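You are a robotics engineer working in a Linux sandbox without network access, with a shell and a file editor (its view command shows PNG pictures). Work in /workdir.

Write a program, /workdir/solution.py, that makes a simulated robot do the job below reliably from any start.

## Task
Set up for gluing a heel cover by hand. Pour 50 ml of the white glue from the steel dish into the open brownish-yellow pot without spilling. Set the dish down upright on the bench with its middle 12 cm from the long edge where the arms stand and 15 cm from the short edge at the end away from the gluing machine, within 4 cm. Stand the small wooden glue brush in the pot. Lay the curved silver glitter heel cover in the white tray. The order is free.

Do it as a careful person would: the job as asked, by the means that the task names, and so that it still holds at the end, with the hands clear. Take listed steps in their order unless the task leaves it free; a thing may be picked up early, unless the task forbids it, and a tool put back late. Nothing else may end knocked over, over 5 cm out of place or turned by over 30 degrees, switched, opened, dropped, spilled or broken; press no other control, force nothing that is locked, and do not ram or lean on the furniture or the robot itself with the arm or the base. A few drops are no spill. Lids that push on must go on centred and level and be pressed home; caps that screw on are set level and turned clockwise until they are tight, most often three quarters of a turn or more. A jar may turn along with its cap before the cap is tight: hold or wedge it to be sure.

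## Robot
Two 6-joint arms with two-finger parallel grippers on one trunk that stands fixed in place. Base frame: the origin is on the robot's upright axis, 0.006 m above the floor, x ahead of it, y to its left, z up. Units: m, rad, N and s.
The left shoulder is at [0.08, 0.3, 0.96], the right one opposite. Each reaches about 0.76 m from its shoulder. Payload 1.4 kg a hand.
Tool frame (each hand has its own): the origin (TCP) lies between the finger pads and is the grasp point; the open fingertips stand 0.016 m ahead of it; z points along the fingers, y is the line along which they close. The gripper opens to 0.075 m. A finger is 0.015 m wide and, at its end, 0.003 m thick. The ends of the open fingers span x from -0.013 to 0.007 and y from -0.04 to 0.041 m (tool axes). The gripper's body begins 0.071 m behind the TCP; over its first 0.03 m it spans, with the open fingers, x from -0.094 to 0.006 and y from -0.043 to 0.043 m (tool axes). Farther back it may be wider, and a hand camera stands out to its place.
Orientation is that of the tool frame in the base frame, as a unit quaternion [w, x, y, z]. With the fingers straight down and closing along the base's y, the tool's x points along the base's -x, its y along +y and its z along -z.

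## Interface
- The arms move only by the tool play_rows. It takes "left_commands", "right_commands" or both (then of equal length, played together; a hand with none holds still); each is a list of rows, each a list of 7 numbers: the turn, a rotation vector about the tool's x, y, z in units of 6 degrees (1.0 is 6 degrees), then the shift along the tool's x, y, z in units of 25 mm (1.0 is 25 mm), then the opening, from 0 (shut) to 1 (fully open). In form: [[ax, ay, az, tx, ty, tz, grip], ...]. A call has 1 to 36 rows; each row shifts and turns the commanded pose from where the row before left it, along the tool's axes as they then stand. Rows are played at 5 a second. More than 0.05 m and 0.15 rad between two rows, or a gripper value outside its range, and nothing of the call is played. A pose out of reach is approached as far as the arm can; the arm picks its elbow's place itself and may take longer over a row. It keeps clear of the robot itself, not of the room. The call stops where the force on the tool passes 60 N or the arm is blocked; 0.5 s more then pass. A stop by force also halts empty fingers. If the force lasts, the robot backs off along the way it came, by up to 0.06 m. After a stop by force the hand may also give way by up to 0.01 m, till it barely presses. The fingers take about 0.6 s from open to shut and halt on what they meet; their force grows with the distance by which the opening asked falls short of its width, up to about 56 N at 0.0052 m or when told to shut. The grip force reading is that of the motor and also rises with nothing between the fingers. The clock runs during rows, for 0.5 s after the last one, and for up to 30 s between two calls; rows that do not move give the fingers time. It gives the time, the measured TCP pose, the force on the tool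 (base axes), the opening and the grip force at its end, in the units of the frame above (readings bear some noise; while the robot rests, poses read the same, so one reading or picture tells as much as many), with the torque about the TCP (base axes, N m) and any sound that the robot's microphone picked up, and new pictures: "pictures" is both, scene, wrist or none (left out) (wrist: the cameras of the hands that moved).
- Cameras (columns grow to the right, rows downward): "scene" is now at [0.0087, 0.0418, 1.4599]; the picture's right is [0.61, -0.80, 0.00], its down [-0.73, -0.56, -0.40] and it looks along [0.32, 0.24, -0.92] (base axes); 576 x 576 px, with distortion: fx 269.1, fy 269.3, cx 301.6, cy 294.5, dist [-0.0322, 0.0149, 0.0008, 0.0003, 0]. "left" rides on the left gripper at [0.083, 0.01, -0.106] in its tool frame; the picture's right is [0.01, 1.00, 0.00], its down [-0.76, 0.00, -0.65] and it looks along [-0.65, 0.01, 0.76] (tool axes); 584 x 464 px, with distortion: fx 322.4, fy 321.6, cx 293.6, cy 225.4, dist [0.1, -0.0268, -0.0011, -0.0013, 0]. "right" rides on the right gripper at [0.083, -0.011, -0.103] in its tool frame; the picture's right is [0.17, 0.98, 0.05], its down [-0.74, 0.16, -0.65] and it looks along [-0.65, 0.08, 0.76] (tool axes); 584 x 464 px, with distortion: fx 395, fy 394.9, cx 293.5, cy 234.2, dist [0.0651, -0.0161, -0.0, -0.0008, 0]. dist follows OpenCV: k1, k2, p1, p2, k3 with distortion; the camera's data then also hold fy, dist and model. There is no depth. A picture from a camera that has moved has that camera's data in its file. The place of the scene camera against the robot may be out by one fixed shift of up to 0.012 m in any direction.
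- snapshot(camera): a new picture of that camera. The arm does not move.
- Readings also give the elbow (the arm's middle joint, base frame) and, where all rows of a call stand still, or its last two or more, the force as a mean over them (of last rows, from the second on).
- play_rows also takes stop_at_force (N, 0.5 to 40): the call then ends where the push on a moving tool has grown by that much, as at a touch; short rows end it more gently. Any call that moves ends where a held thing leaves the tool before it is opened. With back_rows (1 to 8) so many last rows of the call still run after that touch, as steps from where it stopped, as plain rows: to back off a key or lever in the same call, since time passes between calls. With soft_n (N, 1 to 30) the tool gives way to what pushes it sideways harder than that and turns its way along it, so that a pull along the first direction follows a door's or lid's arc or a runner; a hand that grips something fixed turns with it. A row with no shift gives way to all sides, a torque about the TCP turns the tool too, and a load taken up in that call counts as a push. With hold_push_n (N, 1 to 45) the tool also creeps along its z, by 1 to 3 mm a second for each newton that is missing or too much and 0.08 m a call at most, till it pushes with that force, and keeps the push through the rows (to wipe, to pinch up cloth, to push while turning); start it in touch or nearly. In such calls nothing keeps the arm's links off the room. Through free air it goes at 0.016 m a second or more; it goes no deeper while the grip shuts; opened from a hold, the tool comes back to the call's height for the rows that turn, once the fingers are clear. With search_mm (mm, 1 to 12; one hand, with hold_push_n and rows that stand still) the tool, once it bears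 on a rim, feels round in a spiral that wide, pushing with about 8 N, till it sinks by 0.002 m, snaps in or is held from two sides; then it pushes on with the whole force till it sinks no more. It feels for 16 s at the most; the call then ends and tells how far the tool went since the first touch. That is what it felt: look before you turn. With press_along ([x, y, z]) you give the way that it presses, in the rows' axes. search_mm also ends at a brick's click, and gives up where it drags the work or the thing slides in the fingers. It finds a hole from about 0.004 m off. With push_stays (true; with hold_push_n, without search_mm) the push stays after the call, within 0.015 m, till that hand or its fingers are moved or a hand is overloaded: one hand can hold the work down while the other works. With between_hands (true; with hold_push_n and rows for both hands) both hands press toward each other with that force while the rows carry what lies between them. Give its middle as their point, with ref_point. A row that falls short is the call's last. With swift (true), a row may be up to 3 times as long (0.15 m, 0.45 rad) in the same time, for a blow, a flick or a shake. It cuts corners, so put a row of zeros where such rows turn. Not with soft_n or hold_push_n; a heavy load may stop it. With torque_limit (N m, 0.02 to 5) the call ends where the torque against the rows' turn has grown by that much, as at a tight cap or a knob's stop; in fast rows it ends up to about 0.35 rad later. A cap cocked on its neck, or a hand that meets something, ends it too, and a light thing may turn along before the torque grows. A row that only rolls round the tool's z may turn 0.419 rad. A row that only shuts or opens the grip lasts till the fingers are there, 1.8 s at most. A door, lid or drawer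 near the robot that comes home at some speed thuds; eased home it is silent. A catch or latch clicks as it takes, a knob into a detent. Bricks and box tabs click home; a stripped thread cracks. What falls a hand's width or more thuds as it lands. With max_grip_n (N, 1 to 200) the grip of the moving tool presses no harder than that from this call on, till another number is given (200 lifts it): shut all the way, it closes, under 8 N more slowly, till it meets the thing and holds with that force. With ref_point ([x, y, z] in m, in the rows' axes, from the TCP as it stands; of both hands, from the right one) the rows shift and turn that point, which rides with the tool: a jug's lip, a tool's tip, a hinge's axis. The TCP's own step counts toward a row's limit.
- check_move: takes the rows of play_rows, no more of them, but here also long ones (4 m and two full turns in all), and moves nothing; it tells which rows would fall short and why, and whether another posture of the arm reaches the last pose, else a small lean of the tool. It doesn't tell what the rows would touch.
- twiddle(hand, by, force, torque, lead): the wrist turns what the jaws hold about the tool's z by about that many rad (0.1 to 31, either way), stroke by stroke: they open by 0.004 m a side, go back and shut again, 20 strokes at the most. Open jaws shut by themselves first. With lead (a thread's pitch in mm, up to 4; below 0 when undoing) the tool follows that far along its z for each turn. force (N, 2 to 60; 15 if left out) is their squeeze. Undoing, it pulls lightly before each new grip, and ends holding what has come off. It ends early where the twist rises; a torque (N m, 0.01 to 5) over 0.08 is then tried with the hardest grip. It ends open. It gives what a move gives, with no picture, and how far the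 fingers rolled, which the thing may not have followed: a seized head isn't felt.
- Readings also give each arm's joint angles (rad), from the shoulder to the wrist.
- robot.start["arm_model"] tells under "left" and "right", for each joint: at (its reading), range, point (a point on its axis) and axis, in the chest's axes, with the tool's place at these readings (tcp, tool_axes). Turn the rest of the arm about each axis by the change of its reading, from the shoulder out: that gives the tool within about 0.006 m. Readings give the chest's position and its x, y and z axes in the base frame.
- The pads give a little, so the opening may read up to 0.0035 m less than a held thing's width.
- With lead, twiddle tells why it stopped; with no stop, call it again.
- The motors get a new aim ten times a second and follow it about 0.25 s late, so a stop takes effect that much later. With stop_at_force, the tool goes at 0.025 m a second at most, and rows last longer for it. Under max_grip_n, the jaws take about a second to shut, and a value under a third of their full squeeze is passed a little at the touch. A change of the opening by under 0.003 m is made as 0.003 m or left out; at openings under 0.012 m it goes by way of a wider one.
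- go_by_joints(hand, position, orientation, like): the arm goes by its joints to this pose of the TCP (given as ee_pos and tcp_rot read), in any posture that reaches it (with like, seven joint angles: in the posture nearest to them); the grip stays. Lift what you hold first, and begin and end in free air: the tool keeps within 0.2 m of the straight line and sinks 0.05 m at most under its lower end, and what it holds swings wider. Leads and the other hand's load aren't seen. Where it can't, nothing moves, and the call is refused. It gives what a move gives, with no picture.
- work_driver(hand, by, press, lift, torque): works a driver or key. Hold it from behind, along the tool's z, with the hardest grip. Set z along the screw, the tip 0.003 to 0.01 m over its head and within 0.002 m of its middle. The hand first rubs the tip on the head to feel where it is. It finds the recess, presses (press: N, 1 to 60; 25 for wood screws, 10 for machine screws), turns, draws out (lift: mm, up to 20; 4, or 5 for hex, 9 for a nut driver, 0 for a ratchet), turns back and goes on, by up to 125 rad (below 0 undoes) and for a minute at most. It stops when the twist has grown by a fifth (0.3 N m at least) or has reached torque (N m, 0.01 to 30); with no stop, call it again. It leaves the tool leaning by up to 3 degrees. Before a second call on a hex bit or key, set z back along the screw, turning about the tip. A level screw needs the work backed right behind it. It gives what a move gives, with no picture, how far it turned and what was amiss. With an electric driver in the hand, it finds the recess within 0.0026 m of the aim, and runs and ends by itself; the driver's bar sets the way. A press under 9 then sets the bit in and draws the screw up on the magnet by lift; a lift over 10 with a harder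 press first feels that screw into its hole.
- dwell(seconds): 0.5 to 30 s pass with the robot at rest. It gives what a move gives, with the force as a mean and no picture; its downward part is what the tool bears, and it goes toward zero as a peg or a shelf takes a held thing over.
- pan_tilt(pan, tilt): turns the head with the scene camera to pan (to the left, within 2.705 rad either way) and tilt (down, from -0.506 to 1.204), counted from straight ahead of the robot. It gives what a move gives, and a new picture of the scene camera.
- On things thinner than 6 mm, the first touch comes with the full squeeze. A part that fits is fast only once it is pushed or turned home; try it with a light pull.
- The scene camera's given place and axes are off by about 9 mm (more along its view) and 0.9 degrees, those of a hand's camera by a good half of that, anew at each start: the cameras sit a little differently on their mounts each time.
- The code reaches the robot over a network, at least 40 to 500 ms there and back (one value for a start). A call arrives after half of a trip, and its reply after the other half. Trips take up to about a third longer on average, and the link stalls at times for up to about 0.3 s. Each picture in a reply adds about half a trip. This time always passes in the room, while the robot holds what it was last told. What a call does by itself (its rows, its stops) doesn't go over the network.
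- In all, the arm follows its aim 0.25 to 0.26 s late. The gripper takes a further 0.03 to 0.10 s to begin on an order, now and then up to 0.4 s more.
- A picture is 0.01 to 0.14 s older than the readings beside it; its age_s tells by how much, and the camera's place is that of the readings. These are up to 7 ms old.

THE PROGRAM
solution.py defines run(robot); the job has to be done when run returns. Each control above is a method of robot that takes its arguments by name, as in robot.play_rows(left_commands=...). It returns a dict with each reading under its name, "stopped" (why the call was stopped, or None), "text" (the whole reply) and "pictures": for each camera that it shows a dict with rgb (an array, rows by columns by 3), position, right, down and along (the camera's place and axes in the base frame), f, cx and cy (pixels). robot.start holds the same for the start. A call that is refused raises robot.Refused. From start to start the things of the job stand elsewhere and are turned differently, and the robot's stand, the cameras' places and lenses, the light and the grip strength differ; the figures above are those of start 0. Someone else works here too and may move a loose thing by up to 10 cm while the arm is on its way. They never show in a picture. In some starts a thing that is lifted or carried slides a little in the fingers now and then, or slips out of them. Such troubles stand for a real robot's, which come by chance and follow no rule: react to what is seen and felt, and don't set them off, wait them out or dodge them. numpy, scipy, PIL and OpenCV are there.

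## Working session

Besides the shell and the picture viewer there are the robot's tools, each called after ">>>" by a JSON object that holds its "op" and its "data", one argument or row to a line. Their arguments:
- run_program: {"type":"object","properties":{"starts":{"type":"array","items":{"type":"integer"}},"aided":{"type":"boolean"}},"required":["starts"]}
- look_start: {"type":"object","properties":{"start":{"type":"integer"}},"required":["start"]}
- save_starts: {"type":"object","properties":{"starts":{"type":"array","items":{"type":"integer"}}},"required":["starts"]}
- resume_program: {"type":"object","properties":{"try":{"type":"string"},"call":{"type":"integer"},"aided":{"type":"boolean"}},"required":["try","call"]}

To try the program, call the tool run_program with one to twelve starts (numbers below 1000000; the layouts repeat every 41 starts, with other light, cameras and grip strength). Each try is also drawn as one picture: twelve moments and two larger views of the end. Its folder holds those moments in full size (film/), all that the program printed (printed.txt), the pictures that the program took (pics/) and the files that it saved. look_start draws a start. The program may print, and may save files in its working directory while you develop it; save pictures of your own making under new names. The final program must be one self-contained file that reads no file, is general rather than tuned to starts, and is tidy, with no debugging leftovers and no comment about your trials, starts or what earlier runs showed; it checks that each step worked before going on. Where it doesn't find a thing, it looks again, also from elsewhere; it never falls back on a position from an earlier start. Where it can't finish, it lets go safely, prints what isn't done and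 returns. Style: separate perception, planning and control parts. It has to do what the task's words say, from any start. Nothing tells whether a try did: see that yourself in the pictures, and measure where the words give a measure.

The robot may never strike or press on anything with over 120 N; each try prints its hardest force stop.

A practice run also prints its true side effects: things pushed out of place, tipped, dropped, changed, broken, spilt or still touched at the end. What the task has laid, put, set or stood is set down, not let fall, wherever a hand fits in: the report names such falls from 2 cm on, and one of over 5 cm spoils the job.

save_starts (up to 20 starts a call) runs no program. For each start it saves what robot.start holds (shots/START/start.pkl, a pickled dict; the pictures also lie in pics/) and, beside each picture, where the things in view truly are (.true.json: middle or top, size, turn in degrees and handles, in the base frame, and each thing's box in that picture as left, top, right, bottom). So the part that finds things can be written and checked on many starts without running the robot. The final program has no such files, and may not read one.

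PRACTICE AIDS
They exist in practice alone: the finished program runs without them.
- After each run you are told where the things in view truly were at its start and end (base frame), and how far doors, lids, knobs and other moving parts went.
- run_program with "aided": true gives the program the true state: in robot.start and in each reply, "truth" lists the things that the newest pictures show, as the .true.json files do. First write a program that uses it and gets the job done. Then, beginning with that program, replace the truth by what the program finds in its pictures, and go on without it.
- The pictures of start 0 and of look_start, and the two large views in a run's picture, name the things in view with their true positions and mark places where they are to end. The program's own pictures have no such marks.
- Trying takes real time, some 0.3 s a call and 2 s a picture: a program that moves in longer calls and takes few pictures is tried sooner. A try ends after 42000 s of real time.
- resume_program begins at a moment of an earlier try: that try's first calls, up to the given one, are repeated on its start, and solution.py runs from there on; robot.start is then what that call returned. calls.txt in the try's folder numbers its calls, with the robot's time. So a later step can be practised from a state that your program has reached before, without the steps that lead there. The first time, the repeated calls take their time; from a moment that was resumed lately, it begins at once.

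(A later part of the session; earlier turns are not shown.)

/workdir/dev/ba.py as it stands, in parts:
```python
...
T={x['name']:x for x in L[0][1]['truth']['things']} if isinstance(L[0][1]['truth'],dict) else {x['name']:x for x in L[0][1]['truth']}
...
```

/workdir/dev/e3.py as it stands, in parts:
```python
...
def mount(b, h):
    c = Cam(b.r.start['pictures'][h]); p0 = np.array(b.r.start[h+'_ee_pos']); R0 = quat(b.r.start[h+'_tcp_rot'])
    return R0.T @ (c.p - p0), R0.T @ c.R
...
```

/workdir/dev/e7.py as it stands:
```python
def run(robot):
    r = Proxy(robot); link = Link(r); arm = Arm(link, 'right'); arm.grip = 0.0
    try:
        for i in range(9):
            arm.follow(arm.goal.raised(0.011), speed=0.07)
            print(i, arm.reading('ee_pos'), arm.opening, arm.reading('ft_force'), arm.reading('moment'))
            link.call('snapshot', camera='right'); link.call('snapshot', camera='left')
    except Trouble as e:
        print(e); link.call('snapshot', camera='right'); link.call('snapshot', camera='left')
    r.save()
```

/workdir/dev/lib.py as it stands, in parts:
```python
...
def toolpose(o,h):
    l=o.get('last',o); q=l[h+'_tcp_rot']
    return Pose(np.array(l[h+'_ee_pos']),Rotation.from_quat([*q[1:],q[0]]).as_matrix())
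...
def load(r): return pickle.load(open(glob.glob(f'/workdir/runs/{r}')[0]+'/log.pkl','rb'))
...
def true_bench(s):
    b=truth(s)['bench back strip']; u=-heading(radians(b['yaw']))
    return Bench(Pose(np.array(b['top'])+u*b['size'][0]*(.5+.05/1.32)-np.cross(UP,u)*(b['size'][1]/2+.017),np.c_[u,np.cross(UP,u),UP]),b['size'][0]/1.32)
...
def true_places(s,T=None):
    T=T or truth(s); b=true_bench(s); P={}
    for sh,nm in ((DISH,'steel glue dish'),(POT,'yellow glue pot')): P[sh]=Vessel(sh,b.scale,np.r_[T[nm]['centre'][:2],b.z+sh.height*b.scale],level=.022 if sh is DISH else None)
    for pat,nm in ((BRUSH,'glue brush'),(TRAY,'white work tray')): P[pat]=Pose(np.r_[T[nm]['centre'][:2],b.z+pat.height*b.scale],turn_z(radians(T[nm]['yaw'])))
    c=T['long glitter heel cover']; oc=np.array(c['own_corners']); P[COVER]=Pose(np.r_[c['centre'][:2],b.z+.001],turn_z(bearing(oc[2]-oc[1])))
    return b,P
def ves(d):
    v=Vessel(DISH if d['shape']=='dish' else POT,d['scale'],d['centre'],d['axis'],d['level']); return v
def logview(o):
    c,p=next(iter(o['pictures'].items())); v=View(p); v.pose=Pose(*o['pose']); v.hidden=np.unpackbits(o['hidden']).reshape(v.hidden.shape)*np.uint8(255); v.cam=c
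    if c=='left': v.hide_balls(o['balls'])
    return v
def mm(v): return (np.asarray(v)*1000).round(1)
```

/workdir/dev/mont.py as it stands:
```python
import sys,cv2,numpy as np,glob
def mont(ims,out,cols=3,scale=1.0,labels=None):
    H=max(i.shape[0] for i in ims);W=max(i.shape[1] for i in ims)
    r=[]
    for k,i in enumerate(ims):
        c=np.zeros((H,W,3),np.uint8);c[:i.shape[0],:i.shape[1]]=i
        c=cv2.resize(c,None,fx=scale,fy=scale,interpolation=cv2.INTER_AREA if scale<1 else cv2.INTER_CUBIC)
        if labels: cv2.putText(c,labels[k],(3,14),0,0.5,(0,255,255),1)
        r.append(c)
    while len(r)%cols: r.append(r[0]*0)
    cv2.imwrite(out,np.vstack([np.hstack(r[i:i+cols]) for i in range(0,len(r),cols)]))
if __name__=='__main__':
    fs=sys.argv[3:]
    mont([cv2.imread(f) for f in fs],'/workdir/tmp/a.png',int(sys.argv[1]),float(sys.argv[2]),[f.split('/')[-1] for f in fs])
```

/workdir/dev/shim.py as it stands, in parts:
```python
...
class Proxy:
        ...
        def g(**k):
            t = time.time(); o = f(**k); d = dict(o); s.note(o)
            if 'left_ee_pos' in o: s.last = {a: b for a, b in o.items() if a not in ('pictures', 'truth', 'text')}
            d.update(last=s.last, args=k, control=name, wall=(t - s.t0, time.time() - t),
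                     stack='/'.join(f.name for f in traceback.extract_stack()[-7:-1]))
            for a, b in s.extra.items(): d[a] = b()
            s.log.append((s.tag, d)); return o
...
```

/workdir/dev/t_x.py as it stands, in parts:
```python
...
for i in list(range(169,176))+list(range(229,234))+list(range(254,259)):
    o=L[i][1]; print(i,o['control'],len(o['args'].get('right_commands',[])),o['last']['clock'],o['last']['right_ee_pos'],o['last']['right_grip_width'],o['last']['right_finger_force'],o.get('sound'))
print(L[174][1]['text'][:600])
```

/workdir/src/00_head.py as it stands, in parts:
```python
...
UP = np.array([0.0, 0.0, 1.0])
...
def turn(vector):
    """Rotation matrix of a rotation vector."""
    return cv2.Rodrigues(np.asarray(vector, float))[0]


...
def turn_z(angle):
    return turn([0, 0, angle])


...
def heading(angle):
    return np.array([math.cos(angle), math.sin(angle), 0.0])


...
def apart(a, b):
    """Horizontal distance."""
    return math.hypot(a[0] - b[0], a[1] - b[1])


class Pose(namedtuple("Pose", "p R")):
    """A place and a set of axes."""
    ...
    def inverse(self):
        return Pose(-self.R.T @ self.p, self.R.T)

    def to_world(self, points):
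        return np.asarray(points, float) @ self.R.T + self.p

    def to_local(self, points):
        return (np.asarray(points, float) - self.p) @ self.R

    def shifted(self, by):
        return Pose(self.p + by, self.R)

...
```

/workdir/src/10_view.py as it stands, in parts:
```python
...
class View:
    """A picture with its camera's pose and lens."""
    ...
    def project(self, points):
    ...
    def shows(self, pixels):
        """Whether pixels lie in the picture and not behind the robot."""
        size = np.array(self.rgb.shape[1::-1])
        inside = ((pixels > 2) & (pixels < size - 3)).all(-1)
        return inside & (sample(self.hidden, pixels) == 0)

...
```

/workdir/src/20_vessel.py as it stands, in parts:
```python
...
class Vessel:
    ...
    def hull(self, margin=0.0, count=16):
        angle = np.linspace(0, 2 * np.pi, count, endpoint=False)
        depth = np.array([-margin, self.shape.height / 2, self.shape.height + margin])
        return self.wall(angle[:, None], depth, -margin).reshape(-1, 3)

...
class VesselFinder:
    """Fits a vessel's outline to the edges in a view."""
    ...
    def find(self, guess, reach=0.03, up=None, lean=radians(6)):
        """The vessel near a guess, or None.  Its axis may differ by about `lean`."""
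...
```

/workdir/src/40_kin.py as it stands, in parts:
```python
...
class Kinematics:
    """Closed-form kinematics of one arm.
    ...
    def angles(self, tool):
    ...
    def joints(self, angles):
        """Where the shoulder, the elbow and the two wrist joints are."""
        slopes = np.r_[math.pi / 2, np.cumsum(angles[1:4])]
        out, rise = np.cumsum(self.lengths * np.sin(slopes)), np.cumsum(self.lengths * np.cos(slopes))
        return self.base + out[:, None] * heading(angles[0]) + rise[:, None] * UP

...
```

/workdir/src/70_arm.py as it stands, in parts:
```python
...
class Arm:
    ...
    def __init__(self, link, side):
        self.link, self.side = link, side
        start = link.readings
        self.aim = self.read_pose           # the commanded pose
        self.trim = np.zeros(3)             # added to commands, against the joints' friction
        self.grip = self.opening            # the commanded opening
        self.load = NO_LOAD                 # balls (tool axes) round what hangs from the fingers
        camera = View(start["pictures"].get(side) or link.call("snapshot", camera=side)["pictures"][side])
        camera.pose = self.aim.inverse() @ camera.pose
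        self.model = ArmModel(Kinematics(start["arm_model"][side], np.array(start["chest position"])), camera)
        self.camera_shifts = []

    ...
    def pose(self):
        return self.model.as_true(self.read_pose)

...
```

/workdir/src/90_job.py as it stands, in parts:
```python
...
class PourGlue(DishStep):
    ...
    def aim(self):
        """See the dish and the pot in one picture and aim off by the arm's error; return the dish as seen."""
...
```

View /workdir/tmp/a.png

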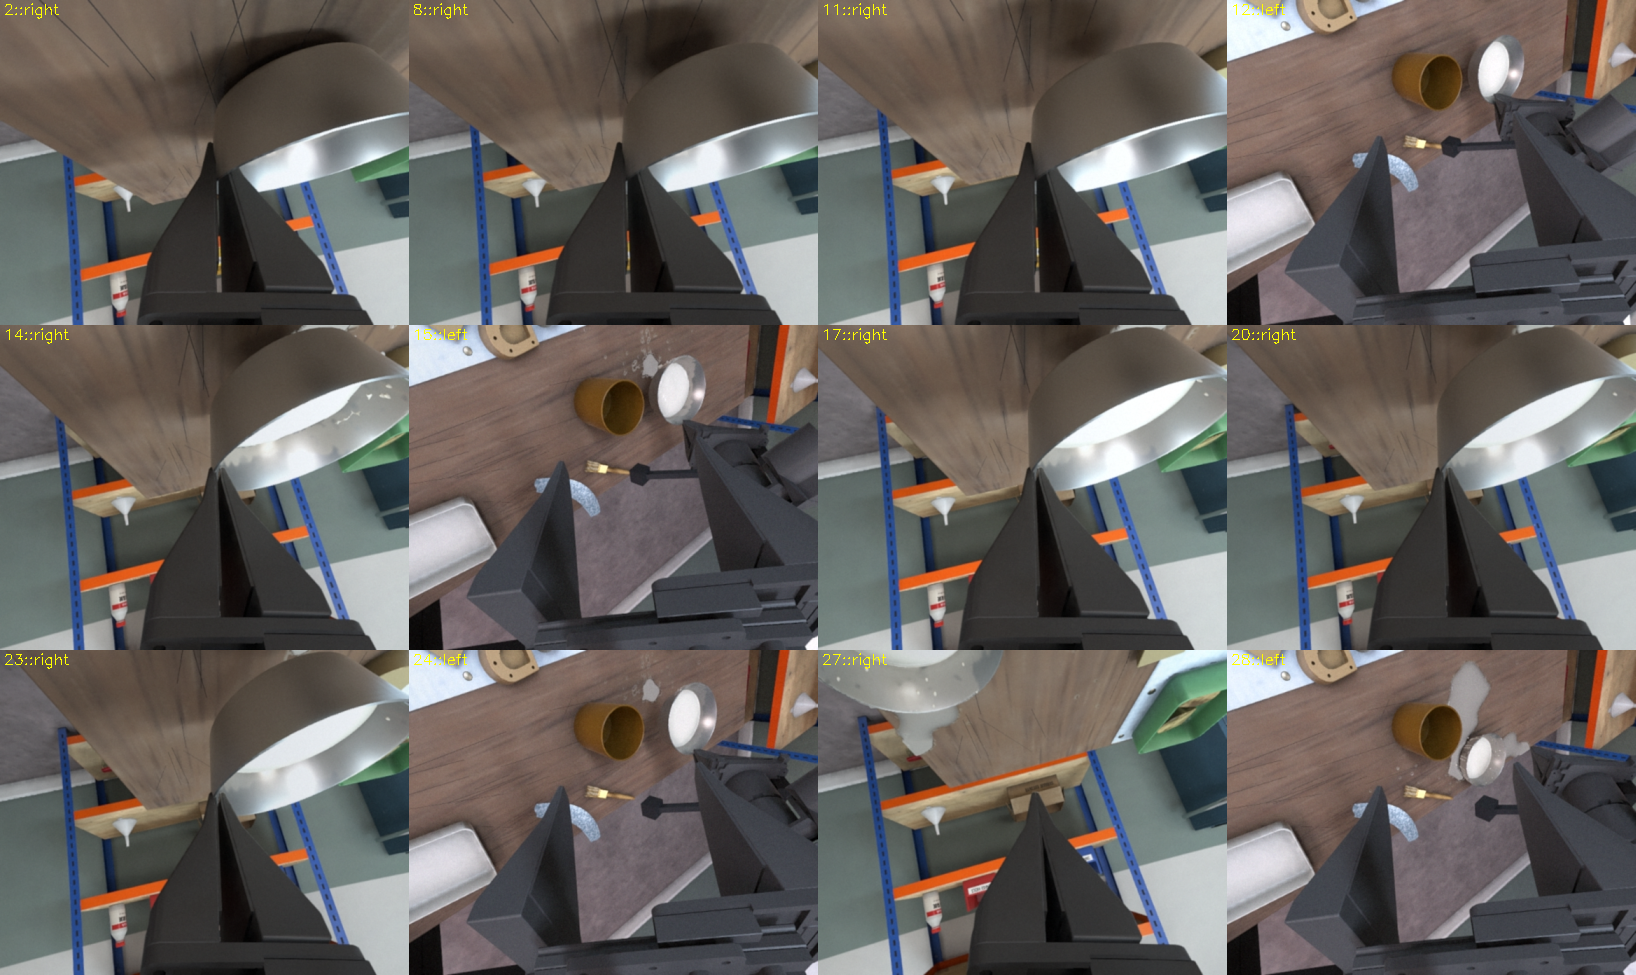

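```bash
cd /workdir && cut -c1-170 runs/014_start25/trace.txt | sed -n '6,200p' | grep -v "plan_\|=====" | head -130
```

```text
[  5   15.3] note dish [ 0.646 -0.169  0.791] d 0.42 sup 1.00 lev 24.7 ml 74.0 shore 0.70 err [-9.1 -3.4 -4.9] [2.5 0.7]
[  7   18.2] note dish [ 0.656 -0.176  0.787] d 0.22 sup 0.96 lev 24.3 ml 76.2 shore 0.82 err [ 0.9 -9.9 -8.5] [3.2 0.5]
[  7   18.2] scale 1.0267 true 1.0205 head [  1. -17.  -2.] cam [[-0.8, -2.4, 6.1]] goal [ 0.7227 -0.2936  0.7658]
[  9   22.5] note tray [0.312 0.06  0.782] d 0.33 yaw 43 size 1.000 score 0.87 err [  1.4 -14.7  -8.4] 
[  9   22.5] cover share 0.0
[ 11   25.5] note heel cover [ 0.429 -0.022  0.767] d 0.27 yaw -111 size 1.009 score 0.78 err [10.6 -7.3 -9.2] 
[ 15   31.4] note heel cover [ 0.435 -0.03   0.767] d 0.16 yaw -111 size 1.074 score 0.78 err [ 17.3 -15.   -9.2] 
[ 17   33.2] note heel cover [ 0.435 -0.029  0.767] d 0.15 yaw -111 size 1.076 score 0.79 err [ 17.3 -14.   -9.2] 
[ 20   37.9] touch_down True right lag [1.8 0.7 2.7] z 27.7 Fz 3.0 M 0.16 g 59.8 0.1
[ 26   44.9] press_evenly None right lag [ 1.7  1.4 26.4] z 25.4 Fz 13.2 M 0.07 g 60.1 0.2
[ 33   56.9] set_grip None right lag [ 4.5  2.9 26.3] z 25.3 Fz 11.9 M 0.06 g 2.5 23.5
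[ 38   67.0] note tray [0.302 0.068 0.782] d 0.18 yaw 43 size 1.041 score 0.77 err [-9.5 -7.4 -8.4] 
[ 40   68.6] not seen tray
[ 40   68.6] !! home_in Moved the tray is not where it was
[ 43   72.4] note tray [0.312 0.061 0.782] d 0.33 yaw 43 size 1.005 score 0.71 err [  0.8 -13.6  -8.4] 
[ 47   77.3] not seen tray
[ 47   77.3] !! home_in Moved the tray is not where it was
[ 51   83.7] touch_down True right lag [1.9 1.8 2.5] z 28.6 Fz 4.6 M 0.06 g 2.2 22.9
[ 56   88.8] set_grip None right lag [3.5 3.8 0.6] z 30.7 Fz 2.0 M 0.01 g 64.1 0.0
[ 59   93.1] note tray [0.311 0.062 0.782] d 0.33 yaw 43 size 1.010 score 0.86 err [ -0.1 -13.1  -8.4] 
[ 59   93.1] cover share 0.24
[ 61   95.9] note pot [ 0.554 -0.065  0.813] d 0.24 sup 0.90 err [ 4.5 -9.4 -4.8] [4.7 2. ]
[ 63  102.9] note dish [ 0.656 -0.175  0.8  ] d 0.2 sup 0.99 lev 24.3 ml 77.2 shore 0.82 err [ 1.3 -9.1  3.9] [2.7 2. ]
[ 65  108.5] note pot [0.491 0.006 0.827] d 0.31 sup 0.83 err [ 1.6 -2.4  9.2] [-1.5 -0.9]
[ 65  108.5] !! watch_pot Moved the pot is not where it was
[ 65  108.5] RECOVER Moved('the pot is not where it was')
[ 68  120.4] note pot [ 0.494 -0.002  0.814] d 0.25 sup 0.80 err [ 5.2 -9.7 -4.4] [5.  1.9]
[ 70  123.0] note dish [ 0.657 -0.173  0.786] d 0.23 sup 0.99 lev 24.5 ml 75.7 shore 1.00 err [  2.1  -7.1 -10. ] [3.2 0.8]
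[ 72  128.5] note pot [0.487 0.011 0.825] d 0.35 sup 0.97 err [-2.5  3.4  6.8] [-1.9 -2.5]
[ 76  141.7] note dish [ 0.657 -0.173  0.791] d 0.17 sup 0.93 lev 23.7 ml 80.5 shore 0.37 err [ 2.  -6.7 -4.8] [2.4 1. ]
[ 79  144.9] note dish [ 0.657 -0.171  0.791] d 0.17 sup 0.95 lev 23.7 ml 80.6 shore 0.38 err [ 1.7 -4.9 -4.9] [2.4 0.9]
[ 81  147.4] note dish [ 0.657 -0.172  0.791] d 0.16 sup 0.94 lev 23.6 ml 81.5 shore 0.33 err [ 1.7 -5.9 -5.5] [2.5 1.1]
[ 88  156.1] set_grip None right lag [0.7 0.4 1.4] z 40.6 Fz 1.6 M 0.02 g 4.3 53.1
[ 90  157.8] hold [ 1.9 49.6 10.6] axis [0.0458 0.0088 0.9989] sup 0.94 lev 23.6 ml 81.5 shore 0.33
[ 93  166.8] hold [ 1.9 49.6 10.6] axis [0.0016 0.014  0.9999] sup 0.94 lev 23.6 ml 81.5 shore 0.33
[ 94  166.8] aim off [-6.   9.4  8.6] tilt [0.  0.8 0.7] lag [ 0.6 -1.1 -0.1] sup 0.92 lev 24.9 ml 73.5 shore 0.55
[ 98  175.0] aim off [-6.1  9.1  3.4] tilt [27.2 24.7 23.6] lag [0.4 0.3 0.8] sup 0.89
[100  181.2] aim off [-6.1  9.1  3.4] tilt [40.  37.3  0. ] lag [2.5 2.2 5. ] None
[102  185.1] pot displaced 28.4
[102  185.1] note pot [ 0.494 -0.002  0.814] d 0.35 sup 0.80 err [ 5.2 -9.7 -4.4] 
[102  185.1] !! check_pot Moved the pot is not where it was
[103  189.5] RECOVER Moved('the pot is not where it was')
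[105  197.2] hold [ 1.9 49.6 10.6] axis [0.0109 0.0041 0.9999] sup 0.94 lev 23.6 ml 81.5 shore 0.33
[110  204.3] touch_down True right lag [ 7.  -0.5  2.2] z 47.9 Fz 1.3 M -0.0 g 3.2 53.2
[114  208.3] set_grip None right lag [ 4.4  0.2 -0.2] z 45.5 Fz 1.1 M -0.07 g 27.7 0.1
[119  220.6] note pot [ 0.492 -0.002  0.815] d 0.23 sup 0.79 err [  3.5 -10.1  -3.4] [4.6 1.8]
[121  223.8] note dish [ 0.73  -0.297  0.787] d 0.22 sup 0.93 lev 30.8 ml 39.8 shore 0.90 err [ 2.  -4.5 -8.7] [2.9 0.8]
[123  229.5] note pot [0.493 0.    0.815] d 0.36 sup 0.84 err [ 3.6 -7.8 -3. ] [-1.8 -2.2]
[127  239.8] note dish [ 0.729 -0.298  0.792] d 0.17 sup 0.96 lev 30.3 ml 42.6 shore 0.30 err [ 0.9 -6.4 -4.3] [2.5 0.9]
[129  242.2] not seen dish
[129  242.2] !! home_in Moved the dish is not where it was
[129  242.2] RECOVER Moved('the dish is not where it was')
[133  258.9] note pot [ 0.49  -0.002  0.817] d 0.23 sup 0.79 err [  1.2 -10.3  -1.3] [3.9 1.6]
[135  262.2] note dish [ 0.73  -0.297  0.787] d 0.22 sup 0.91 lev 31.0 ml 38.9 shore 0.88 err [ 1.6 -5.5 -9. ] [2.9 0.5]
[137  267.7] note pot [ 0.495 -0.006  0.814] d 0.37 sup 0.90 err [  5.6 -13.7  -3.7] [-1.6 -1.8]
[141  277.9] note dish [ 0.729 -0.299  0.792] d 0.17 sup 0.96 lev 30.3 ml 42.5 shore 0.30 err [ 1.2 -6.8 -4.3] [2.5 0.8]
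[143  280.2] not seen dish
[143  280.2] !! home_in Moved the dish is not where it was
[143  280.2] RECOVER Moved('the dish is not where it was')
[147  297.5] note dish [ 0.73  -0.296  0.787] d 0.22 sup 0.93 lev 30.9 ml 39.1 shore 0.90 err [ 2.  -4.1 -9.4] [2.8 0.6]
[149  301.3] note pot [ 0.49  -0.002  0.817] d 0.23 sup 0.73 err [  1.  -10.5  -1.4] [4.  1.8]
[151  305.0] note brush [ 0.48  -0.164  0.771] d 0.24 yaw -161 size 1.028 score 0.79 err [ 5.9 -3.5 -9.1] 
[155  309.7] note brush [ 0.479 -0.162  0.771] d 0.12 yaw -160 size 0.989 score 0.78 err [ 5.3 -0.9 -9.1] 
[161  317.4] touch_down True right lag [ 0.5 -1.8  2.4] z 25.2 Fz 3.8 M -0.11 g 25.9 0.2
[164  320.4] set_grip None right lag [-0.5  1.   2.3] z 25.1 Fz 2.0 M 0.07 g 5.8 53.3
[167  325.2] note pot [ 0.502 -0.027  0.828] d 0.43 sup 0.91 err [ 13.  -34.7  10.5] [2.  1.9]
[167  325.2] !! watch_pot Moved the pot is not where it was
[167  325.2] RECOVER Moved('the pot is not where it was')
[172  332.0] touch_down True right lag [ 0.4 -0.6  2.1] z 25.5 Fz 0.9 M -0.05 g 5.8 52.9
[175  334.8] set_grip None right lag [ 1.7 -2.8  1.8] z 25.2 Fz 2.9 M 0.0 g 25.6 0.0
[179  343.2] note pot [ 0.491 -0.002  0.815] d 0.25 sup 0.77 err [ 2.3 -9.6 -3.4] [3.8 1.8]
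[181  347.2] note brush [ 0.481 -0.166  0.771] d 0.25 yaw -160 size 1.039 score 0.79 err [ 5.7 -3.4 -9.1] 
[185  352.1] note brush [ 0.48  -0.163  0.771] d 0.12 yaw -160 size 0.987 score 0.78 err [ 5.   0.4 -9.1] 
[189  357.6] touch_down True right lag [ 0.5 -0.7  2.4] z 25.2 Fz 2.9 M 0.12 g 25.9 0.1
[192  360.6] set_grip None right lag [ 0.6 -0.4  2.4] z 25.2 Fz 2.6 M 0.01 g 5.8 53.3
[195  365.5] note pot [ 0.508 -0.029  0.831] d 0.44 sup 0.86 err [ 18.8 -36.7  13.3] [2.  3.1]
[195  365.5] !! watch_pot Moved the pot is not where it was
[195  365.5] RECOVER Moved('the pot is not where it was')
[200  372.3] touch_down True right lag [ 1.1 -0.8  2.1] z 25.4 Fz 2.3 M 0.01 g 5.8 52.7
[203  375.3] set_grip None right lag [0.5 1.  1.9] z 25.2 Fz 1.4 M 0.08 g 25.6 0.1
[207  383.7] note pot [ 0.493 -0.001  0.815] d 0.25 sup 0.83 err [ 3.6 -9.1 -3.1] [4.1 2.1]
[209  387.7] note brush [ 0.483 -0.168  0.771] d 0.25 yaw -160 size 1.039 score 0.80 err [ 7.1 -4.6 -9.1] 
[213  392.5] note brush [ 0.491 -0.161  0.771] d 0.13 yaw -159 size 0.939 score 0.74 err [14.7  2.  -9.1] 
[216  395.5] note brush [ 0.489 -0.159  0.771] d 0.12 yaw -160 size 0.959 score 0.77 err [13.   4.4 -9.1] 
[220  401.2] touch_down True right lag [0.9 0.3 2.4] z 25.2 Fz 4.8 M 0.08 g 26.3 0.0
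[223  404.4] set_grip None right lag [1.3 0.1 2.5] z 25.3 Fz 4.2 M 0.08 g 4.7 53.2
[226  409.4] note pot [ 0.51  -0.03   0.833] d 0.44 sup 0.88 err [ 20.8 -38.2  14.9] [2.4 3.5]
[226  409.4] !! watch_pot Moved the pot is not where it was
[226  409.4] RECOVER Moved('the pot is not where it was')
[233  418.3] touch_down True right lag [2.8 1.6 2.1] z 27.3 Fz 0.8 M 0.01 g 4.7 52.8
[236  421.3] set_grip None right lag [1.7 1.1 1.4] z 26.6 Fz 0.9 M 0.01 g 25.6 0.1
[240  429.7] note pot [ 0.492 -0.001  0.815] d 0.25 sup 0.83 err [ 2.9 -9.4 -2.7] [4.2 1.9]
[242  433.8] note brush [ 0.488 -0.164  0.771] d 0.25 yaw -159 size 0.996 score 0.72 err [ 8.9 -2.9 -9.1] 
[246  438.5] note brush [ 0.493 -0.159  0.771] d 0.13 yaw -158 size 0.935 score 0.74 err [14.3  2.2 -9.1] 
[249  441.4] note brush [ 0.492 -0.157  0.771] d 0.12 yaw -159 size 0.953 score 0.77 err [13.3  4.3 -9.1] 
[253  446.9] touch_down True right lag [ 1.6 -0.4  2.8] z 25.4 Fz 4.6 M 0.12 g 25.9 0.0
[256  449.9] set_grip None right lag [ 2.1 -0.6  2.7] z 25.3 Fz 3.4 M 0.07 g 4.7 53.5
[259  454.9] note pot [ 0.501 -0.023  0.825] d 0.43 sup 0.91 err [ 12.  -31.4   7.3] [1.4 1.3]
[261  458.7] !! play Trouble the right arm stopped: stopped in row 8 (right hand): the held thing left the tool; the commanded pose is now the measured one
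[261  458.7] RECOVER Trouble('the right arm stopped: stopped in row 8 (right hand): the held thing left the tool; the commanded pose is now the measured one')
[265  471.2] note pot [ 0.492 -0.003  0.814] d 0.24 sup 0.76 err [  3.4 -11.   -3.9] [4.4 1.9]
[265  471.2] dump -0.7052033014883559
[275  486.3] set_grip None right lag [ 1.2 -0.   0.1] z 75.8 Fz 2.9 M 0.07 g 6.8 45.0
[278  498.1] dumped 6.5
```

```bash
cd /workdir/dev && cat ba.py | head -30; cat > obs.py <<'E'
from lib import *
# vessels in the camera frame for every hand picture of aided runs
import os
out={}
for r in sys.argv[1:]:
    L=load(r); s0=L[0][1]; rows=[]
    for i,(t,o) in enumerate(L):
        if o.get('control')!='snapshot' or 'pose' not in o or not o.get('truth'): continue
        v=logview(o); T={x['name']:x for x in o['truth']}; sc=o['T']['bench back strip']['size'][0]/1.32
        for nm,k in (('steel glue dish','dish'),('yellow glue pot','pot')):
            if nm not in T or k not in o['places']: continue
            bz=o['T']['bench back strip']['top'][2]; g=ves(o['places'][k]); g.scale=sc
            c=np.array(T[nm]['centre'])
            if abs(c[2]-bz-g.height/2)>.004 or apart(c,g.p)>.04: continue
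            if v.shows(v.project(g.hull())).mean()<.85: continue
            f=VesselFinder(v).find(g,0.035)
            if f is None or f.support<.8: continue
            rows.append(dict(i=i,cam=v.cam,k=k,true=c+UP*g.height/2,c=v.pose.to_local(f.p),a=f.axis@v.pose.R,tool=tuple(toolpose(o,v.cam)),given=tuple(View(o['pictures'][v.cam]).pose),sup=f.support,g=o['last'][v.cam+'_grip_width']))
    out[r]=dict(rows=rows,model=s0['arm_model'],chest=s0['chest position']); print(r,len(rows),flush=True)
    pickle.dump(out[r],open(f'/workdir/tmp/obs_{r}.pkl','wb'))
E
export OMP_NUM_THREADS=1; (python obs.py 014_start3 014_start12 013_start0 009_start22 &  python obs.py 014_start25 014_start7 013_start6 008_start2 008_start5; wait)
```

```text
# offline bundle adjustment on the bench plane
from base import *
import sys, itertools, copy
from mont import mont
L=pickle.load(open(sys.argv[1]+'/log.pkl','rb'))
T={x['name']:x for x in L[0][1]['truth']['things']} if isinstance(L[0][1]['truth'],dict) else {x['name']:x for x in L[0][1]['truth']}
zb=T['bench back strip']['top'][2]; bc=np.array(T['bench back strip']['top']); u=-heading(rad(T['bench back strip']['yaw'])); v=np.cross(UP,u); Ls,Ws=T['bench back strip']['size']
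V=[]
for t,o in L:
    if 'right' in o.get('pictures',{}):
        c=Cam(o['pictures']['right']); l=o.get('last',o); c.tp=np.array(l['right_ee_pos']); c.tR=quat(l['right_tcp_rot']); c.q=l['right_joint angles']; V.append(c)
ims=[]
a=np.linspace(0,2*np.pi,60); ring=np.c_[np.cos(a),np.sin(a),0*a]
for c in V[:9]:
    im=c.rgb[...,::-1].copy()
    for n in ['steel glue dish','yellow glue pot']:
        t=T[n]; P=np.r_[t['centre'][:2],t['foot_top_z'][1]]+ring*t['size'][1]/2
        for x,y in c.proj(P): cv2.circle(im,(int(x),int(y)),1,(0,255,0),-1)
    for w in (-Ws/2,Ws/2):
        P=bc+v*w+np.linspace(-Ls/2,Ls/2,100)[:,None]*u
        P=P[(P-c.p)@c.R[:,2]>0.05]
        for x,y in c.proj(P): cv2.circle(im,(int(x),int(y)),1,(0,0,255),-1)
    for s in (-1,1):
        x,y=c.proj(c.tp+c.tR@[0,s*.0375,.016]); cv2.circle(im,(int(x),int(y)),2,(255,0,255),-1)
    ims.append(im)
mont(ims,'../tmp/a.png',3,0.7)
014_start3 28
014_start25 24
014_start12 18
014_start7 27
013_start6 13
008_start2 0
008_start5 0
013_start0 19
009_start22 16
```

```bash
cd /workdir/dev && cat > fitm.py <<'E'
from lib import *
names=['dq','tr','tt','cr','ct','dr','br']
size=dict(dq=6,tr=3,tt=3,cr=3,ct=3,dr=3,br=3,wt=3,sag=3)
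prior=dict(dq=.05,tr=.05,tt=.01,cr=.01,ct=.006,dr=.05,br=.05,wt=.01,sag=.05)
def cam(K,r,P):
    tool=Pose(*r['tool']); mount=tool.inverse()@Pose(*r['given']); q=K.angles(tool)
    dq=P.get('dq',np.zeros(6)).copy()
    if 'sag' in P:
        J=K.joints(q); com=tool.to_world([-.04,0,-.1]); dq[1:4]+=P['sag']*np.array([(com-j)@heading(q[0]) for j in J[:3]])/.3
    t=K.tool(q+dq)
    if 'tr' in P: t=Pose(t.p,t.R@turn(P['tr']))
    if 'dr' in P: t=Pose(t.p,turn(turn_z(q[0])@P['dr'])@t.R)
    if 'wt' in P: t=t.shifted(turn_z(q[0])@P['wt'])
    m=Pose(mount.p+P.get('ct',0),turn(P.get('cr',np.zeros(3)))@mount.R)
    return t@m
def fit(K,rows,keys):
    def un(x): return dict(zip(keys,np.split(x,np.cumsum([size[k] for k in keys])[:-1])))
    def raw(x):
        P=un(x); C=[cam(K,r,P) for r in rows]
        return np.array([np.r_[(c.to_world(r['c'])-r['true'])*1000,np.degrees(c.R@r['a'])[:2]] for c,r in zip(C,rows)])
    pr=np.concatenate([[prior[k]]*size[k] for k in keys])
    x=least_squares(lambda x:np.r_[(raw(x)/[2,2,2,.5,.5]).ravel(),x/pr],pr*0,x_scale=pr,loss='soft_l1').x
    return un(x),raw(x)
if __name__=='__main__':
  for f in sorted(glob.glob('/workdir/tmp/obs_*.pkl')):
    D=pickle.load(open(f,'rb'))
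    for side in ('right','left'):
        rows=[r for r in D['rows'] if r['cam']==side]
        if len(rows)<5: continue
        K=Kinematics(D['model'][side],np.array(D['chest']))
        s=f'{f[17:-4]} {side} n={len(rows)} '
        for keys in (['dr','wt','ct','cr'],['dq','ct','cr'],['dq','sag','ct','cr']):
            P,R=fit(K,rows,keys); s+=f"| {keys[0]}{len(keys)} {np.sqrt((R[:,:3]**2).mean()):.1f}mm {np.sqrt((R[:,3:]**2).mean()):.2f}d "
            if keys==['dq','ct','cr']: t=f"dq {np.degrees(P['dq']).round(1)} ct {mm(P['ct'])} cr {np.degrees(P['cr']).round(1)}"
        print(s,t,np.degrees(P['sag']).round(1))
E
OMP_NUM_THREADS=1 python fitm.py
```

```text
009_start22 right n=11 | dr4 2.3mm 0.45d | dq3 3.1mm 0.45d | dq4 2.8mm 0.51d  dq [-0.   1.5 -2.5  3.2  0.5 -2.3] ct [ 4.  -3.6  4.9] cr [ 0.6 -0.  -0. ] [-1.6  0.5 -1. ]
009_start22 left n=5 | dr4 1.2mm 0.73d | dq3 1.2mm 0.76d | dq4 1.0mm 0.72d  dq [-1.2  1.1  1.3 -3.8 -1.5 -3.3] ct [4.3 1.6 2.1] cr [-0.3 -1.  -0.1] [1.6 1.8 1.1]
013_start0 right n=14 | dr4 2.7mm 0.58d | dq3 2.0mm 0.62d | dq4 1.9mm 0.59d  dq [-1.2  1.6 -2.9  3.2 -2.2 -0.4] ct [0.5 1.4 8.6] cr [ 0.6  0.6 -0. ] [-0.4 -1.6  4.1]
013_start0 left n=5 | dr4 1.7mm 0.36d | dq3 1.7mm 0.36d | dq4 1.7mm 0.35d  dq [-0.8  1.5 -1.3  0.3 -0.3 -1.6] ct [-0.8 -3.   1.1] cr [-0.1  0.  -0. ] [ 0.9 -1.6 -0.5]
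013_start6 right n=9 | dr4 1.7mm 0.57d | dq3 1.8mm 0.59d | dq4 1.6mm 0.57d  dq [ 0.3 -0.4  2.2 -3.3  0.5 -0.6] ct [-6.4  6.6  1.4] cr [-0.3 -0.3 -0.1] [ 0.6 -0.2 -2.6]
014_start12 right n=14 | dr4 5.3mm 0.54d | dq3 5.6mm 0.53d | dq4 4.8mm 0.62d  dq [-0.1 -0.2  0.1 -0.6  1.1 -0.8] ct [-9.7 -3.   2.5] cr [-0.6 -0.2  0. ] [-0.   2.  -6.2]
014_start25 right n=14 | dr4 2.5mm 0.78d | dq3 2.0mm 0.75d | dq4 1.8mm 0.72d  dq [ 1.3 -0.1  1.2 -2.3  3.  -0.5] ct [-0.9 -3.4  1.2] cr [-0.2  0.3  0. ] [-0.2  2.   1.7]
014_start25 left n=10 | dr4 3.8mm 0.93d | dq3 5.4mm 1.62d | dq4 4.4mm 1.46d  dq [ 1.6 -0.5  3.7 -1.9  1.2  5. ] ct [ 3.4  5.8 -3.4] cr [ 0.4 -0.1  0. ] [ 3.4  7.7 -1.2]
014_start3 right n=22 | dr4 3.3mm 0.86d | dq3 3.3mm 0.88d | dq4 3.3mm 0.89d  dq [-1.1  1.1 -1.7  4.2 -1.5  3.5] ct [ -4.8 -11.    8.7] cr [0.4 0.5 0.2] [-0.3  1.2  2. ]
014_start3 left n=6 | dr4 1.9mm 0.28d | dq3 1.4mm 0.35d | dq4 1.4mm 0.35d  dq [-0.   5.2 -6.4  4.3  1.   4.4] ct [ 2.3  0.7 -1.7] cr [0.4 0.2 0.1] [0.4 0.1 1.5]
014_start7 right n=20 | dr4 1.7mm 0.60d | dq3 1.8mm 0.64d | dq4 1.8mm 0.62d  dq [ 0.2  0.4 -0.9  1.2  0.5 -2.3] ct [-1.8  2.8  2.1] cr [-0.1 -0.4 -0.1] [-0.1  1.8  0.8]
014_start7 left n=7 | dr4 7.7mm 1.77d | dq3 6.1mm 2.12d | dq4 6.2mm 2.09d  dq [ 0.8  1.2 -0.4  0.5  1.8  1.2] ct [-2.  -3.7  6.1] cr [-0.2 -0.6  0.1] [1.7 0.9 1. ]
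```

```bash
cd /workdir && cut -c1-150 runs/014_start7/trace.txt | grep -v "plan_\|=====" | sed -n '8,48p' ; echo; cut -c1-150 runs/014_start7/trace.txt | tail -16; echo;  cut -c1-150 runs/014_start12/trace.txt | tail -14; cd dev; cat > t_x.py <<'E'
from lib import *
ims=[];lab=[]
for r in ('014_start7','014_start12','013_start6'):
    L=load(r)
    for i,(t,o) in enumerate(L):
        if t=='StandBrush' and o.get('pictures') and ('stand' in o['stack'] or 'lambda' in o['stack']) and 'sight' not in o['stack']:
            c,p=next(iter(o['pictures'].items())); ims.append(p['rgb'][...,::-1]); lab.append(f'{r} {i} {c}')
L=load('014_start25')
for i in (94,98,100,102): ims.append(L[i][1]['pictures']['left']['rgb'][...,::-1]); lab.append(str(i))
mont(ims,'/workdir/tmp/a.png',4,0.7,lab)
E
python t_x.py
```

```text
[  7   21.8] scale 1.0348 true 1.0273 head [-2.4 13.9 -3.8] cam [] goal [ 0.704  -0.3947  0.7743]
[  9   30.2] note tray [0.241 0.13  0.79 ] d 0.34 yaw -81 size 1.016 score 0.85 err [ 4.7 11.8  0.3] 
[  9   30.2] cover share 0.0
[ 11   34.2] note heel cover [ 0.433 -0.073  0.775] d 0.27 yaw -120 size 1.006 score 0.80 err [10.7 -5.4  0.3] 
[ 15   42.5] note heel cover [ 0.429 -0.07   0.775] d 0.17 yaw -118 size 1.008 score 0.80 err [ 6.8 -1.9  0.3] 
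[ 19   46.5] note heel cover [ 0.429 -0.07   0.775] d 0.17 yaw -118 size 1.004 score 0.79 err [ 6.5 -2.   0.3] 
[ 23   52.3] touch_down True right lag [3.9 3.7 2.5] z 19.4 Fz 1.9 M 0.1 g 60.1 0.1
[ 27   57.1] press_evenly None right lag [16.7  4.8 26.3] z 17.2 Fz 9.3 M 0.03 g 60.1 0.1
[ 34   64.9] set_grip None right lag [19.9  4.8 26.3] z 17.2 Fz 9.8 M -0.01 g 2.2 59.2
[ 39   75.4] note tray [0.233 0.122 0.79 ] d 0.2 yaw -81 size 1.025 score 0.83 err [-2.6  4.4  0.3] 
[ 43   79.1] note tray [0.235 0.122 0.79 ] d 0.2 yaw -81 size 1.025 score 0.82 err [-1.2  3.7  0.3] 
[ 49   87.6] touch_down True right lag [-4.4  3.1  2.7] z 29.3 Fz 1.4 M -0.04 g 2.2 58.8
[ 54   93.2] set_grip None right lag [-6.   5.9  3.6] z 34.2 Fz 1.2 M 0.07 g 64.1 0.0
[ 57  100.5] note tray [0.238 0.131 0.79 ] d 0.35 yaw -80 size 1.033 score 0.85 err [ 2.3 13.1  0.3] 
[ 57  100.5] cover share 0.41
[ 59  103.5] note pot [ 0.565 -0.11   0.822] d 0.25 sup 0.90 err [-0.1 -3.1  3.6] [ 1.3 -1. ]
[ 61  105.7] note dish [ 0.606 -0.225  0.794] d 0.22 sup 0.99 lev 25.0 ml 74.6 shore 0.98 err [-5.6 -3.2 -0.5] [-0.1 -3. ]
[ 63  110.6] note pot [ 0.563 -0.109  0.826] d 0.36 sup 0.76 err [-2.4 -1.9  8. ] [0.6 0.2]
[ 67  120.1] note dish [ 0.612 -0.225  0.8  ] d 0.2 sup 0.99 lev 24.5 ml 77.6 shore 0.50 err [ 0.2 -3.1  4.6] [1.7 0. ]
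[ 70  123.4] note dish [ 0.613 -0.226  0.799] d 0.19 sup 0.96 lev 24.5 ml 77.7 shore 0.50 err [ 0.8 -3.7  4.5] [1.6 0.1]
[ 72  125.8] note dish [ 0.613 -0.225  0.799] d 0.17 sup 0.96 lev 24.5 ml 77.6 shore 0.47 err [ 0.9 -2.9  4. ] [1.7 0.2]
[ 79  134.7] set_grip None right lag [4.8 0.5 2.7] z 40.4 Fz 1.7 M 0.08 g 4.6 59.0
[ 81  136.3] hold [-4.4 47.4  8. ] axis [ 0.0537 -0.0365  0.9979] sup 0.92 lev 24.4 ml 78.2 shore 0.33
[ 84  142.7] hold [-4.3 46.8  7.7] axis [0.0245 0.0225 0.9994] sup 0.83 lev 24.4 ml 78.4 shore 0.35
[ 85  142.7] aim off [1.1 0.  0.9] tilt [0.  1.9 1. ] lag [-0.3 -1.3 -0.4] sup 0.94 lev 24.5 ml 77.7 shore 0.49
[ 90  152.5] aim off [ 2.3 -2.2  0.3] tilt [27.8 27.6 27. ] lag [-0.8  0.6 -2.1] sup 0.88
[ 92  158.0] aim off [1.3 0.8 0.1] tilt [38.3 37.6 37.9] lag [ 1.6 -1.8  2. ] sup 0.91
[ 94  162.0] aim off [1.1 1.5 0.3] tilt [43.2 42.3 42.8] lag [ 0.3 -1.2  3.7] sup 0.91
[ 96  165.9] aim off [ 1.   1.4 -0.7] tilt [48.4 47.4 46.5] lag [ 0.9 -1.2  3.8] sup 0.90
[ 98  172.7] aim off [ 0.7  1.1 -1. ] tilt [53.  51.9 52.3] lag [ 2.5 -1.6  4.4] sup 0.95
[100  179.2] aim off [0.6 0.4 4.9] tilt [0.  1.  0.8] lag [ 1.3 -2.   6.2] sup 0.87 lev 34.4 ml 21.1 shore 0.42
[100  179.2] poured 54.4
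[102  186.8] hold [-4.2 48.   9.6] axis [-0.0136 -0.0396  0.9991] sup 0.88 lev 35.4 ml 15.9 shore 0.29
[105  191.9] touch_down True right lag [ 3.9 -2.   2.5] z 40.4 Fz 1.5 M 0.09 g 3.9 58.8
[109  197.2] set_grip None right lag [ 1.4 -2.9  2.3] z 40.2 Fz -0.2 M -0.01 g 27.9 0.1
[114  210.1] note dish [ 0.692 -0.394  0.796] d 0.2 sup 0.92 lev 34.3 ml 21.6 shore 0.95 err [-4.4 -0.6  1. ] [-0.3 -3.7]
[116  213.1] note dish [ 0.691 -0.394  0.797] d 0.21 sup 0.87 lev 33.7 ml 24.9 shore 0.65 err [-4.5 -0.9  2.5] [ 0.3 -3.1]
[118  216.8] note pot [ 0.565 -0.109  0.824] d 0.24 sup 0.90 err [-0.3 -2.2  6. ] [ 0.8 -1.3]
[120  220.0] note brush [ 0.462 -0.157  0.779] d 0.25 yaw 16 size 0.989 score 0.83 err [ 0.2 -0.5  0.5] 
[124  225.0] note brush [ 0.464 -0.153  0.779] d 0.2 yaw 17 size 0.992 score 0.77 err [1.8 3.1 0.5] 
[127  229.5] touch_down True right lag [-0.5 -0.8  2.4] z 19.4 Fz 6.2 M -0.08 g 26.0 0.0

[207  359.3] note pot [ 0.565 -0.109  0.818] d 0.81 sup 0.97 err [-0.3 -1.9  0.3] 
[209  364.6] note pot [ 0.562 -0.109  0.822] d 0.24 sup 0.85 err [-3.  -2.   3.8] [ 0.8 -1.5]
[211  368.6] note brush [ 0.466 -0.153  0.779] d 0.25 yaw 12 size 0.986 score 0.83 err [-2.3 -0.6  0.5] 
[211  368.6] plan_brush (0.23, 34, False) 0.7s
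[215  374.1] note brush [ 0.469 -0.151  0.779] d 0.2 yaw 13 size 0.981 score 0.76 err [1.1 1.5 0.5] 
[218  378.8] touch_down True right lag [-1.1  0.4  2.3] z 19.6 Fz 5.2 M -0.13 g 25.5 0.1
[221  381.8] set_grip None right lag [-0.8  1.8  2.2] z 19.5 Fz 3.7 M -0.09 g 7.0 58.7
[224  387.8] note pot [ 0.569 -0.118  0.832] d 0.43 sup 0.84 err [  3.9 -11.1  13.6] [ 4.3 -0.1]
[231  400.4] touch_down False right lag [-0.2  0.4 -1.4] z 110.1 Fz 1.4 M 0.0 g 7.0 59.4
[237  405.3] set_grip None right lag [-0.3  0.  -1.7] z 109.8 Fz 1.6 M 0.0 g 26.0 0.2
[241  413.4] note pot [ 0.562 -0.112  0.822] d 0.24 sup 0.90 err [-2.8 -4.5  4.1] [ 1.1 -1.8]
[241  413.4] changed 0.524
[244  423.8] note pot [ 0.562 -0.109  0.821] d 0.24 sup 0.86 err [-2.6 -2.1  3.3] [ 1.  -1.4]
[244  423.8] dump -0.668494120161637
[255  440.0] set_grip None right lag [ 1.1  4.2 -0.6] z 74.1 Fz 3.1 M 0.03 g 6.9 58.8
[258  451.9] dumped 6.4

[197  344.5] set_grip None right lag [1.9 0.9 2.5] z 14.8 Fz -1.2 M -0.0 g 25.4 0.1
[198  346.6] ===== standing the brush in the pot
[201  353.7] note pot [ 0.494 -0.077  0.788] d 0.24 sup 0.79 err [-0.1 -4.2  2.9] [1.7 1.3]
[203  357.4] note brush [ 0.418 -0.17   0.746] d 0.25 yaw -3 size 1.003 score 0.81 err [ 3.5 -2.6 -1.7] 
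[203  357.4] plan_brush (0.08, 34, False) 0.6s
[207  362.9] note brush [ 0.415 -0.168  0.746] d 0.18 yaw -2 size 1.003 score 0.76 err [-0.1 -0.8 -1.7] 
[211  368.8] touch_down True right lag [-0.6 -0.7  2.2] z 14.6 Fz 6.7 M 0.09 g 26.5 0.3
[214  372.0] set_grip None right lag [-0.5 -1.7  2. ] z 14.4 Fz 4.1 M 0.05 g 6.2 52.8
[216  375.1] !! play Trouble the right arm stopped: stopped in row 6 (right hand): the held thing left the tool; the commanded pose is now the measure
[216  375.1] RECOVER Trouble('the right arm stopped: stopped in row 6 (right hand): the held thing left the tool; the commanded pose is now the measur
[220  384.5] note pot [ 0.495 -0.077  0.787] d 0.24 sup 0.79 err [ 1.3 -4.4  2.5] [2.1 1.5]
[220  384.5] dump -0.563101596315873
[232  402.3] set_grip None right lag [-0.8 -0.7 -0.9] z 71.0 Fz 0.8 M -0.01 g 6.2 52.9
[235  414.3] dumped 5.1
```

View /workdir/tmp/a.png

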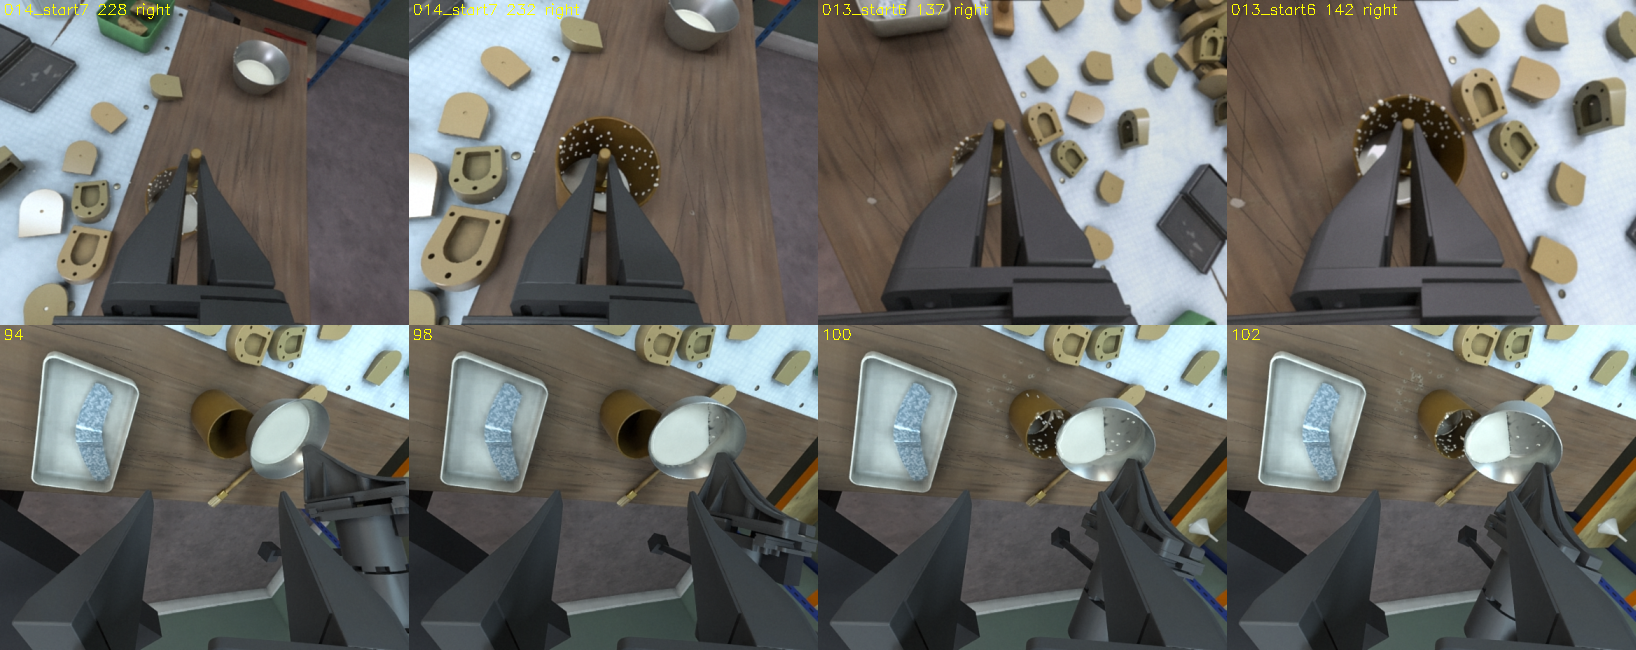

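```bash
cd /workdir/dev && cat > t_x.py <<'E'
from lib import *
for r in ('014_start3','014_start25','014_start7','013_start6'):
    L=load(r); aim=toolpose(L[0][1],'right'); s='';n=0; pz=0
    for i,(t,o) in enumerate(L[1:],1):
        a0=aim.p[2]
        for row in o['args'].get('right_commands',[]): aim=aim@Pose(np.array(row[3:6])*.025,turn(np.array(row[:3])*radians(6)))
        p=toolpose(o,'right')
        if o.get('stopped'): aim=p
        if 'touch_down' in o['stack'] or 'press_evenly' in o['stack'] and abs(aim.p[2]-a0)>.01:
            s+=f" {(aim.p[2]-a0)*1000:.0f}>{(p.p[2]-pz)*1000:.1f}/{(p.p[2]-aim.p[2])*1000:.0f}/{o['last']['right_ft_force'][2]:.0f}"
        elif s:
            n+=1
            if r=='014_start3' and n in (1,3,5,6,7) or r!='014_start3' and n<=4: print(r[4:],i,t[:5],f'r{apart(p.p,[.08,-.3]):.2f}',s)
            s=''
        pz=p.p[2]
E
python t_x.py
```

```text
start3 26 LayCo r0.48  -15>-15.7/-4/-1 -14>-8.3/2/1 5>0.2/-2/0 -26>-15.2/9/4
start3 56 LayCo r0.46  -14>-4.9/8/1 7>0.4/1/0 -26>-18.4/9/3
start3 85 LayCo r0.43  -14>-9.6/7/1 5>0.2/2/-0 -26>-17.3/11/6
start3 114 LayCo r0.42  -15>-7.2/1/1
start3 118 LayCo r0.42  -14>-5.7/8/2 6>1.0/3/0 -26>-21.5/7/2
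start25 22 LayCo r0.45  -15>-12.7/7/1 -14>-1.4/19/8 12>0.7/8/3 -26>-1.3/33/13
start25 49 LayCo r0.43  -67>-65.0/7/2
start25 52 LayCo r0.43  -14>-1.9/19/7 10>0.5/10/5
start25 107 PourG r0.62  -20>-16.6/7/1
start7 21 LayCo r0.41  -15>-6.2/5/2
start7 25 LayCo r0.43  -14>-7.1/11/4 5>0.5/6/2 -26>-2.2/30/11
start7 45 LayCo r0.45  -67>-58.2/3/1
start7 50 LayCo r0.45  -14>-0.9/19/6 12>0.7/8/1
start6 21 LayCo r0.36  -15>-14.4/6/1 -14>-13.5/6/4 -4>-0.1/10/5 4>0.2/7/3 -26>-2.1/31/20
start6 41 LayCo r0.44  -67>-63.6/7/2
start6 45 LayCo r0.45  -14>-8.1/9/3 2>0.2/7/1
start6 103 PourG r0.53  -20>-23.8/3/0
```

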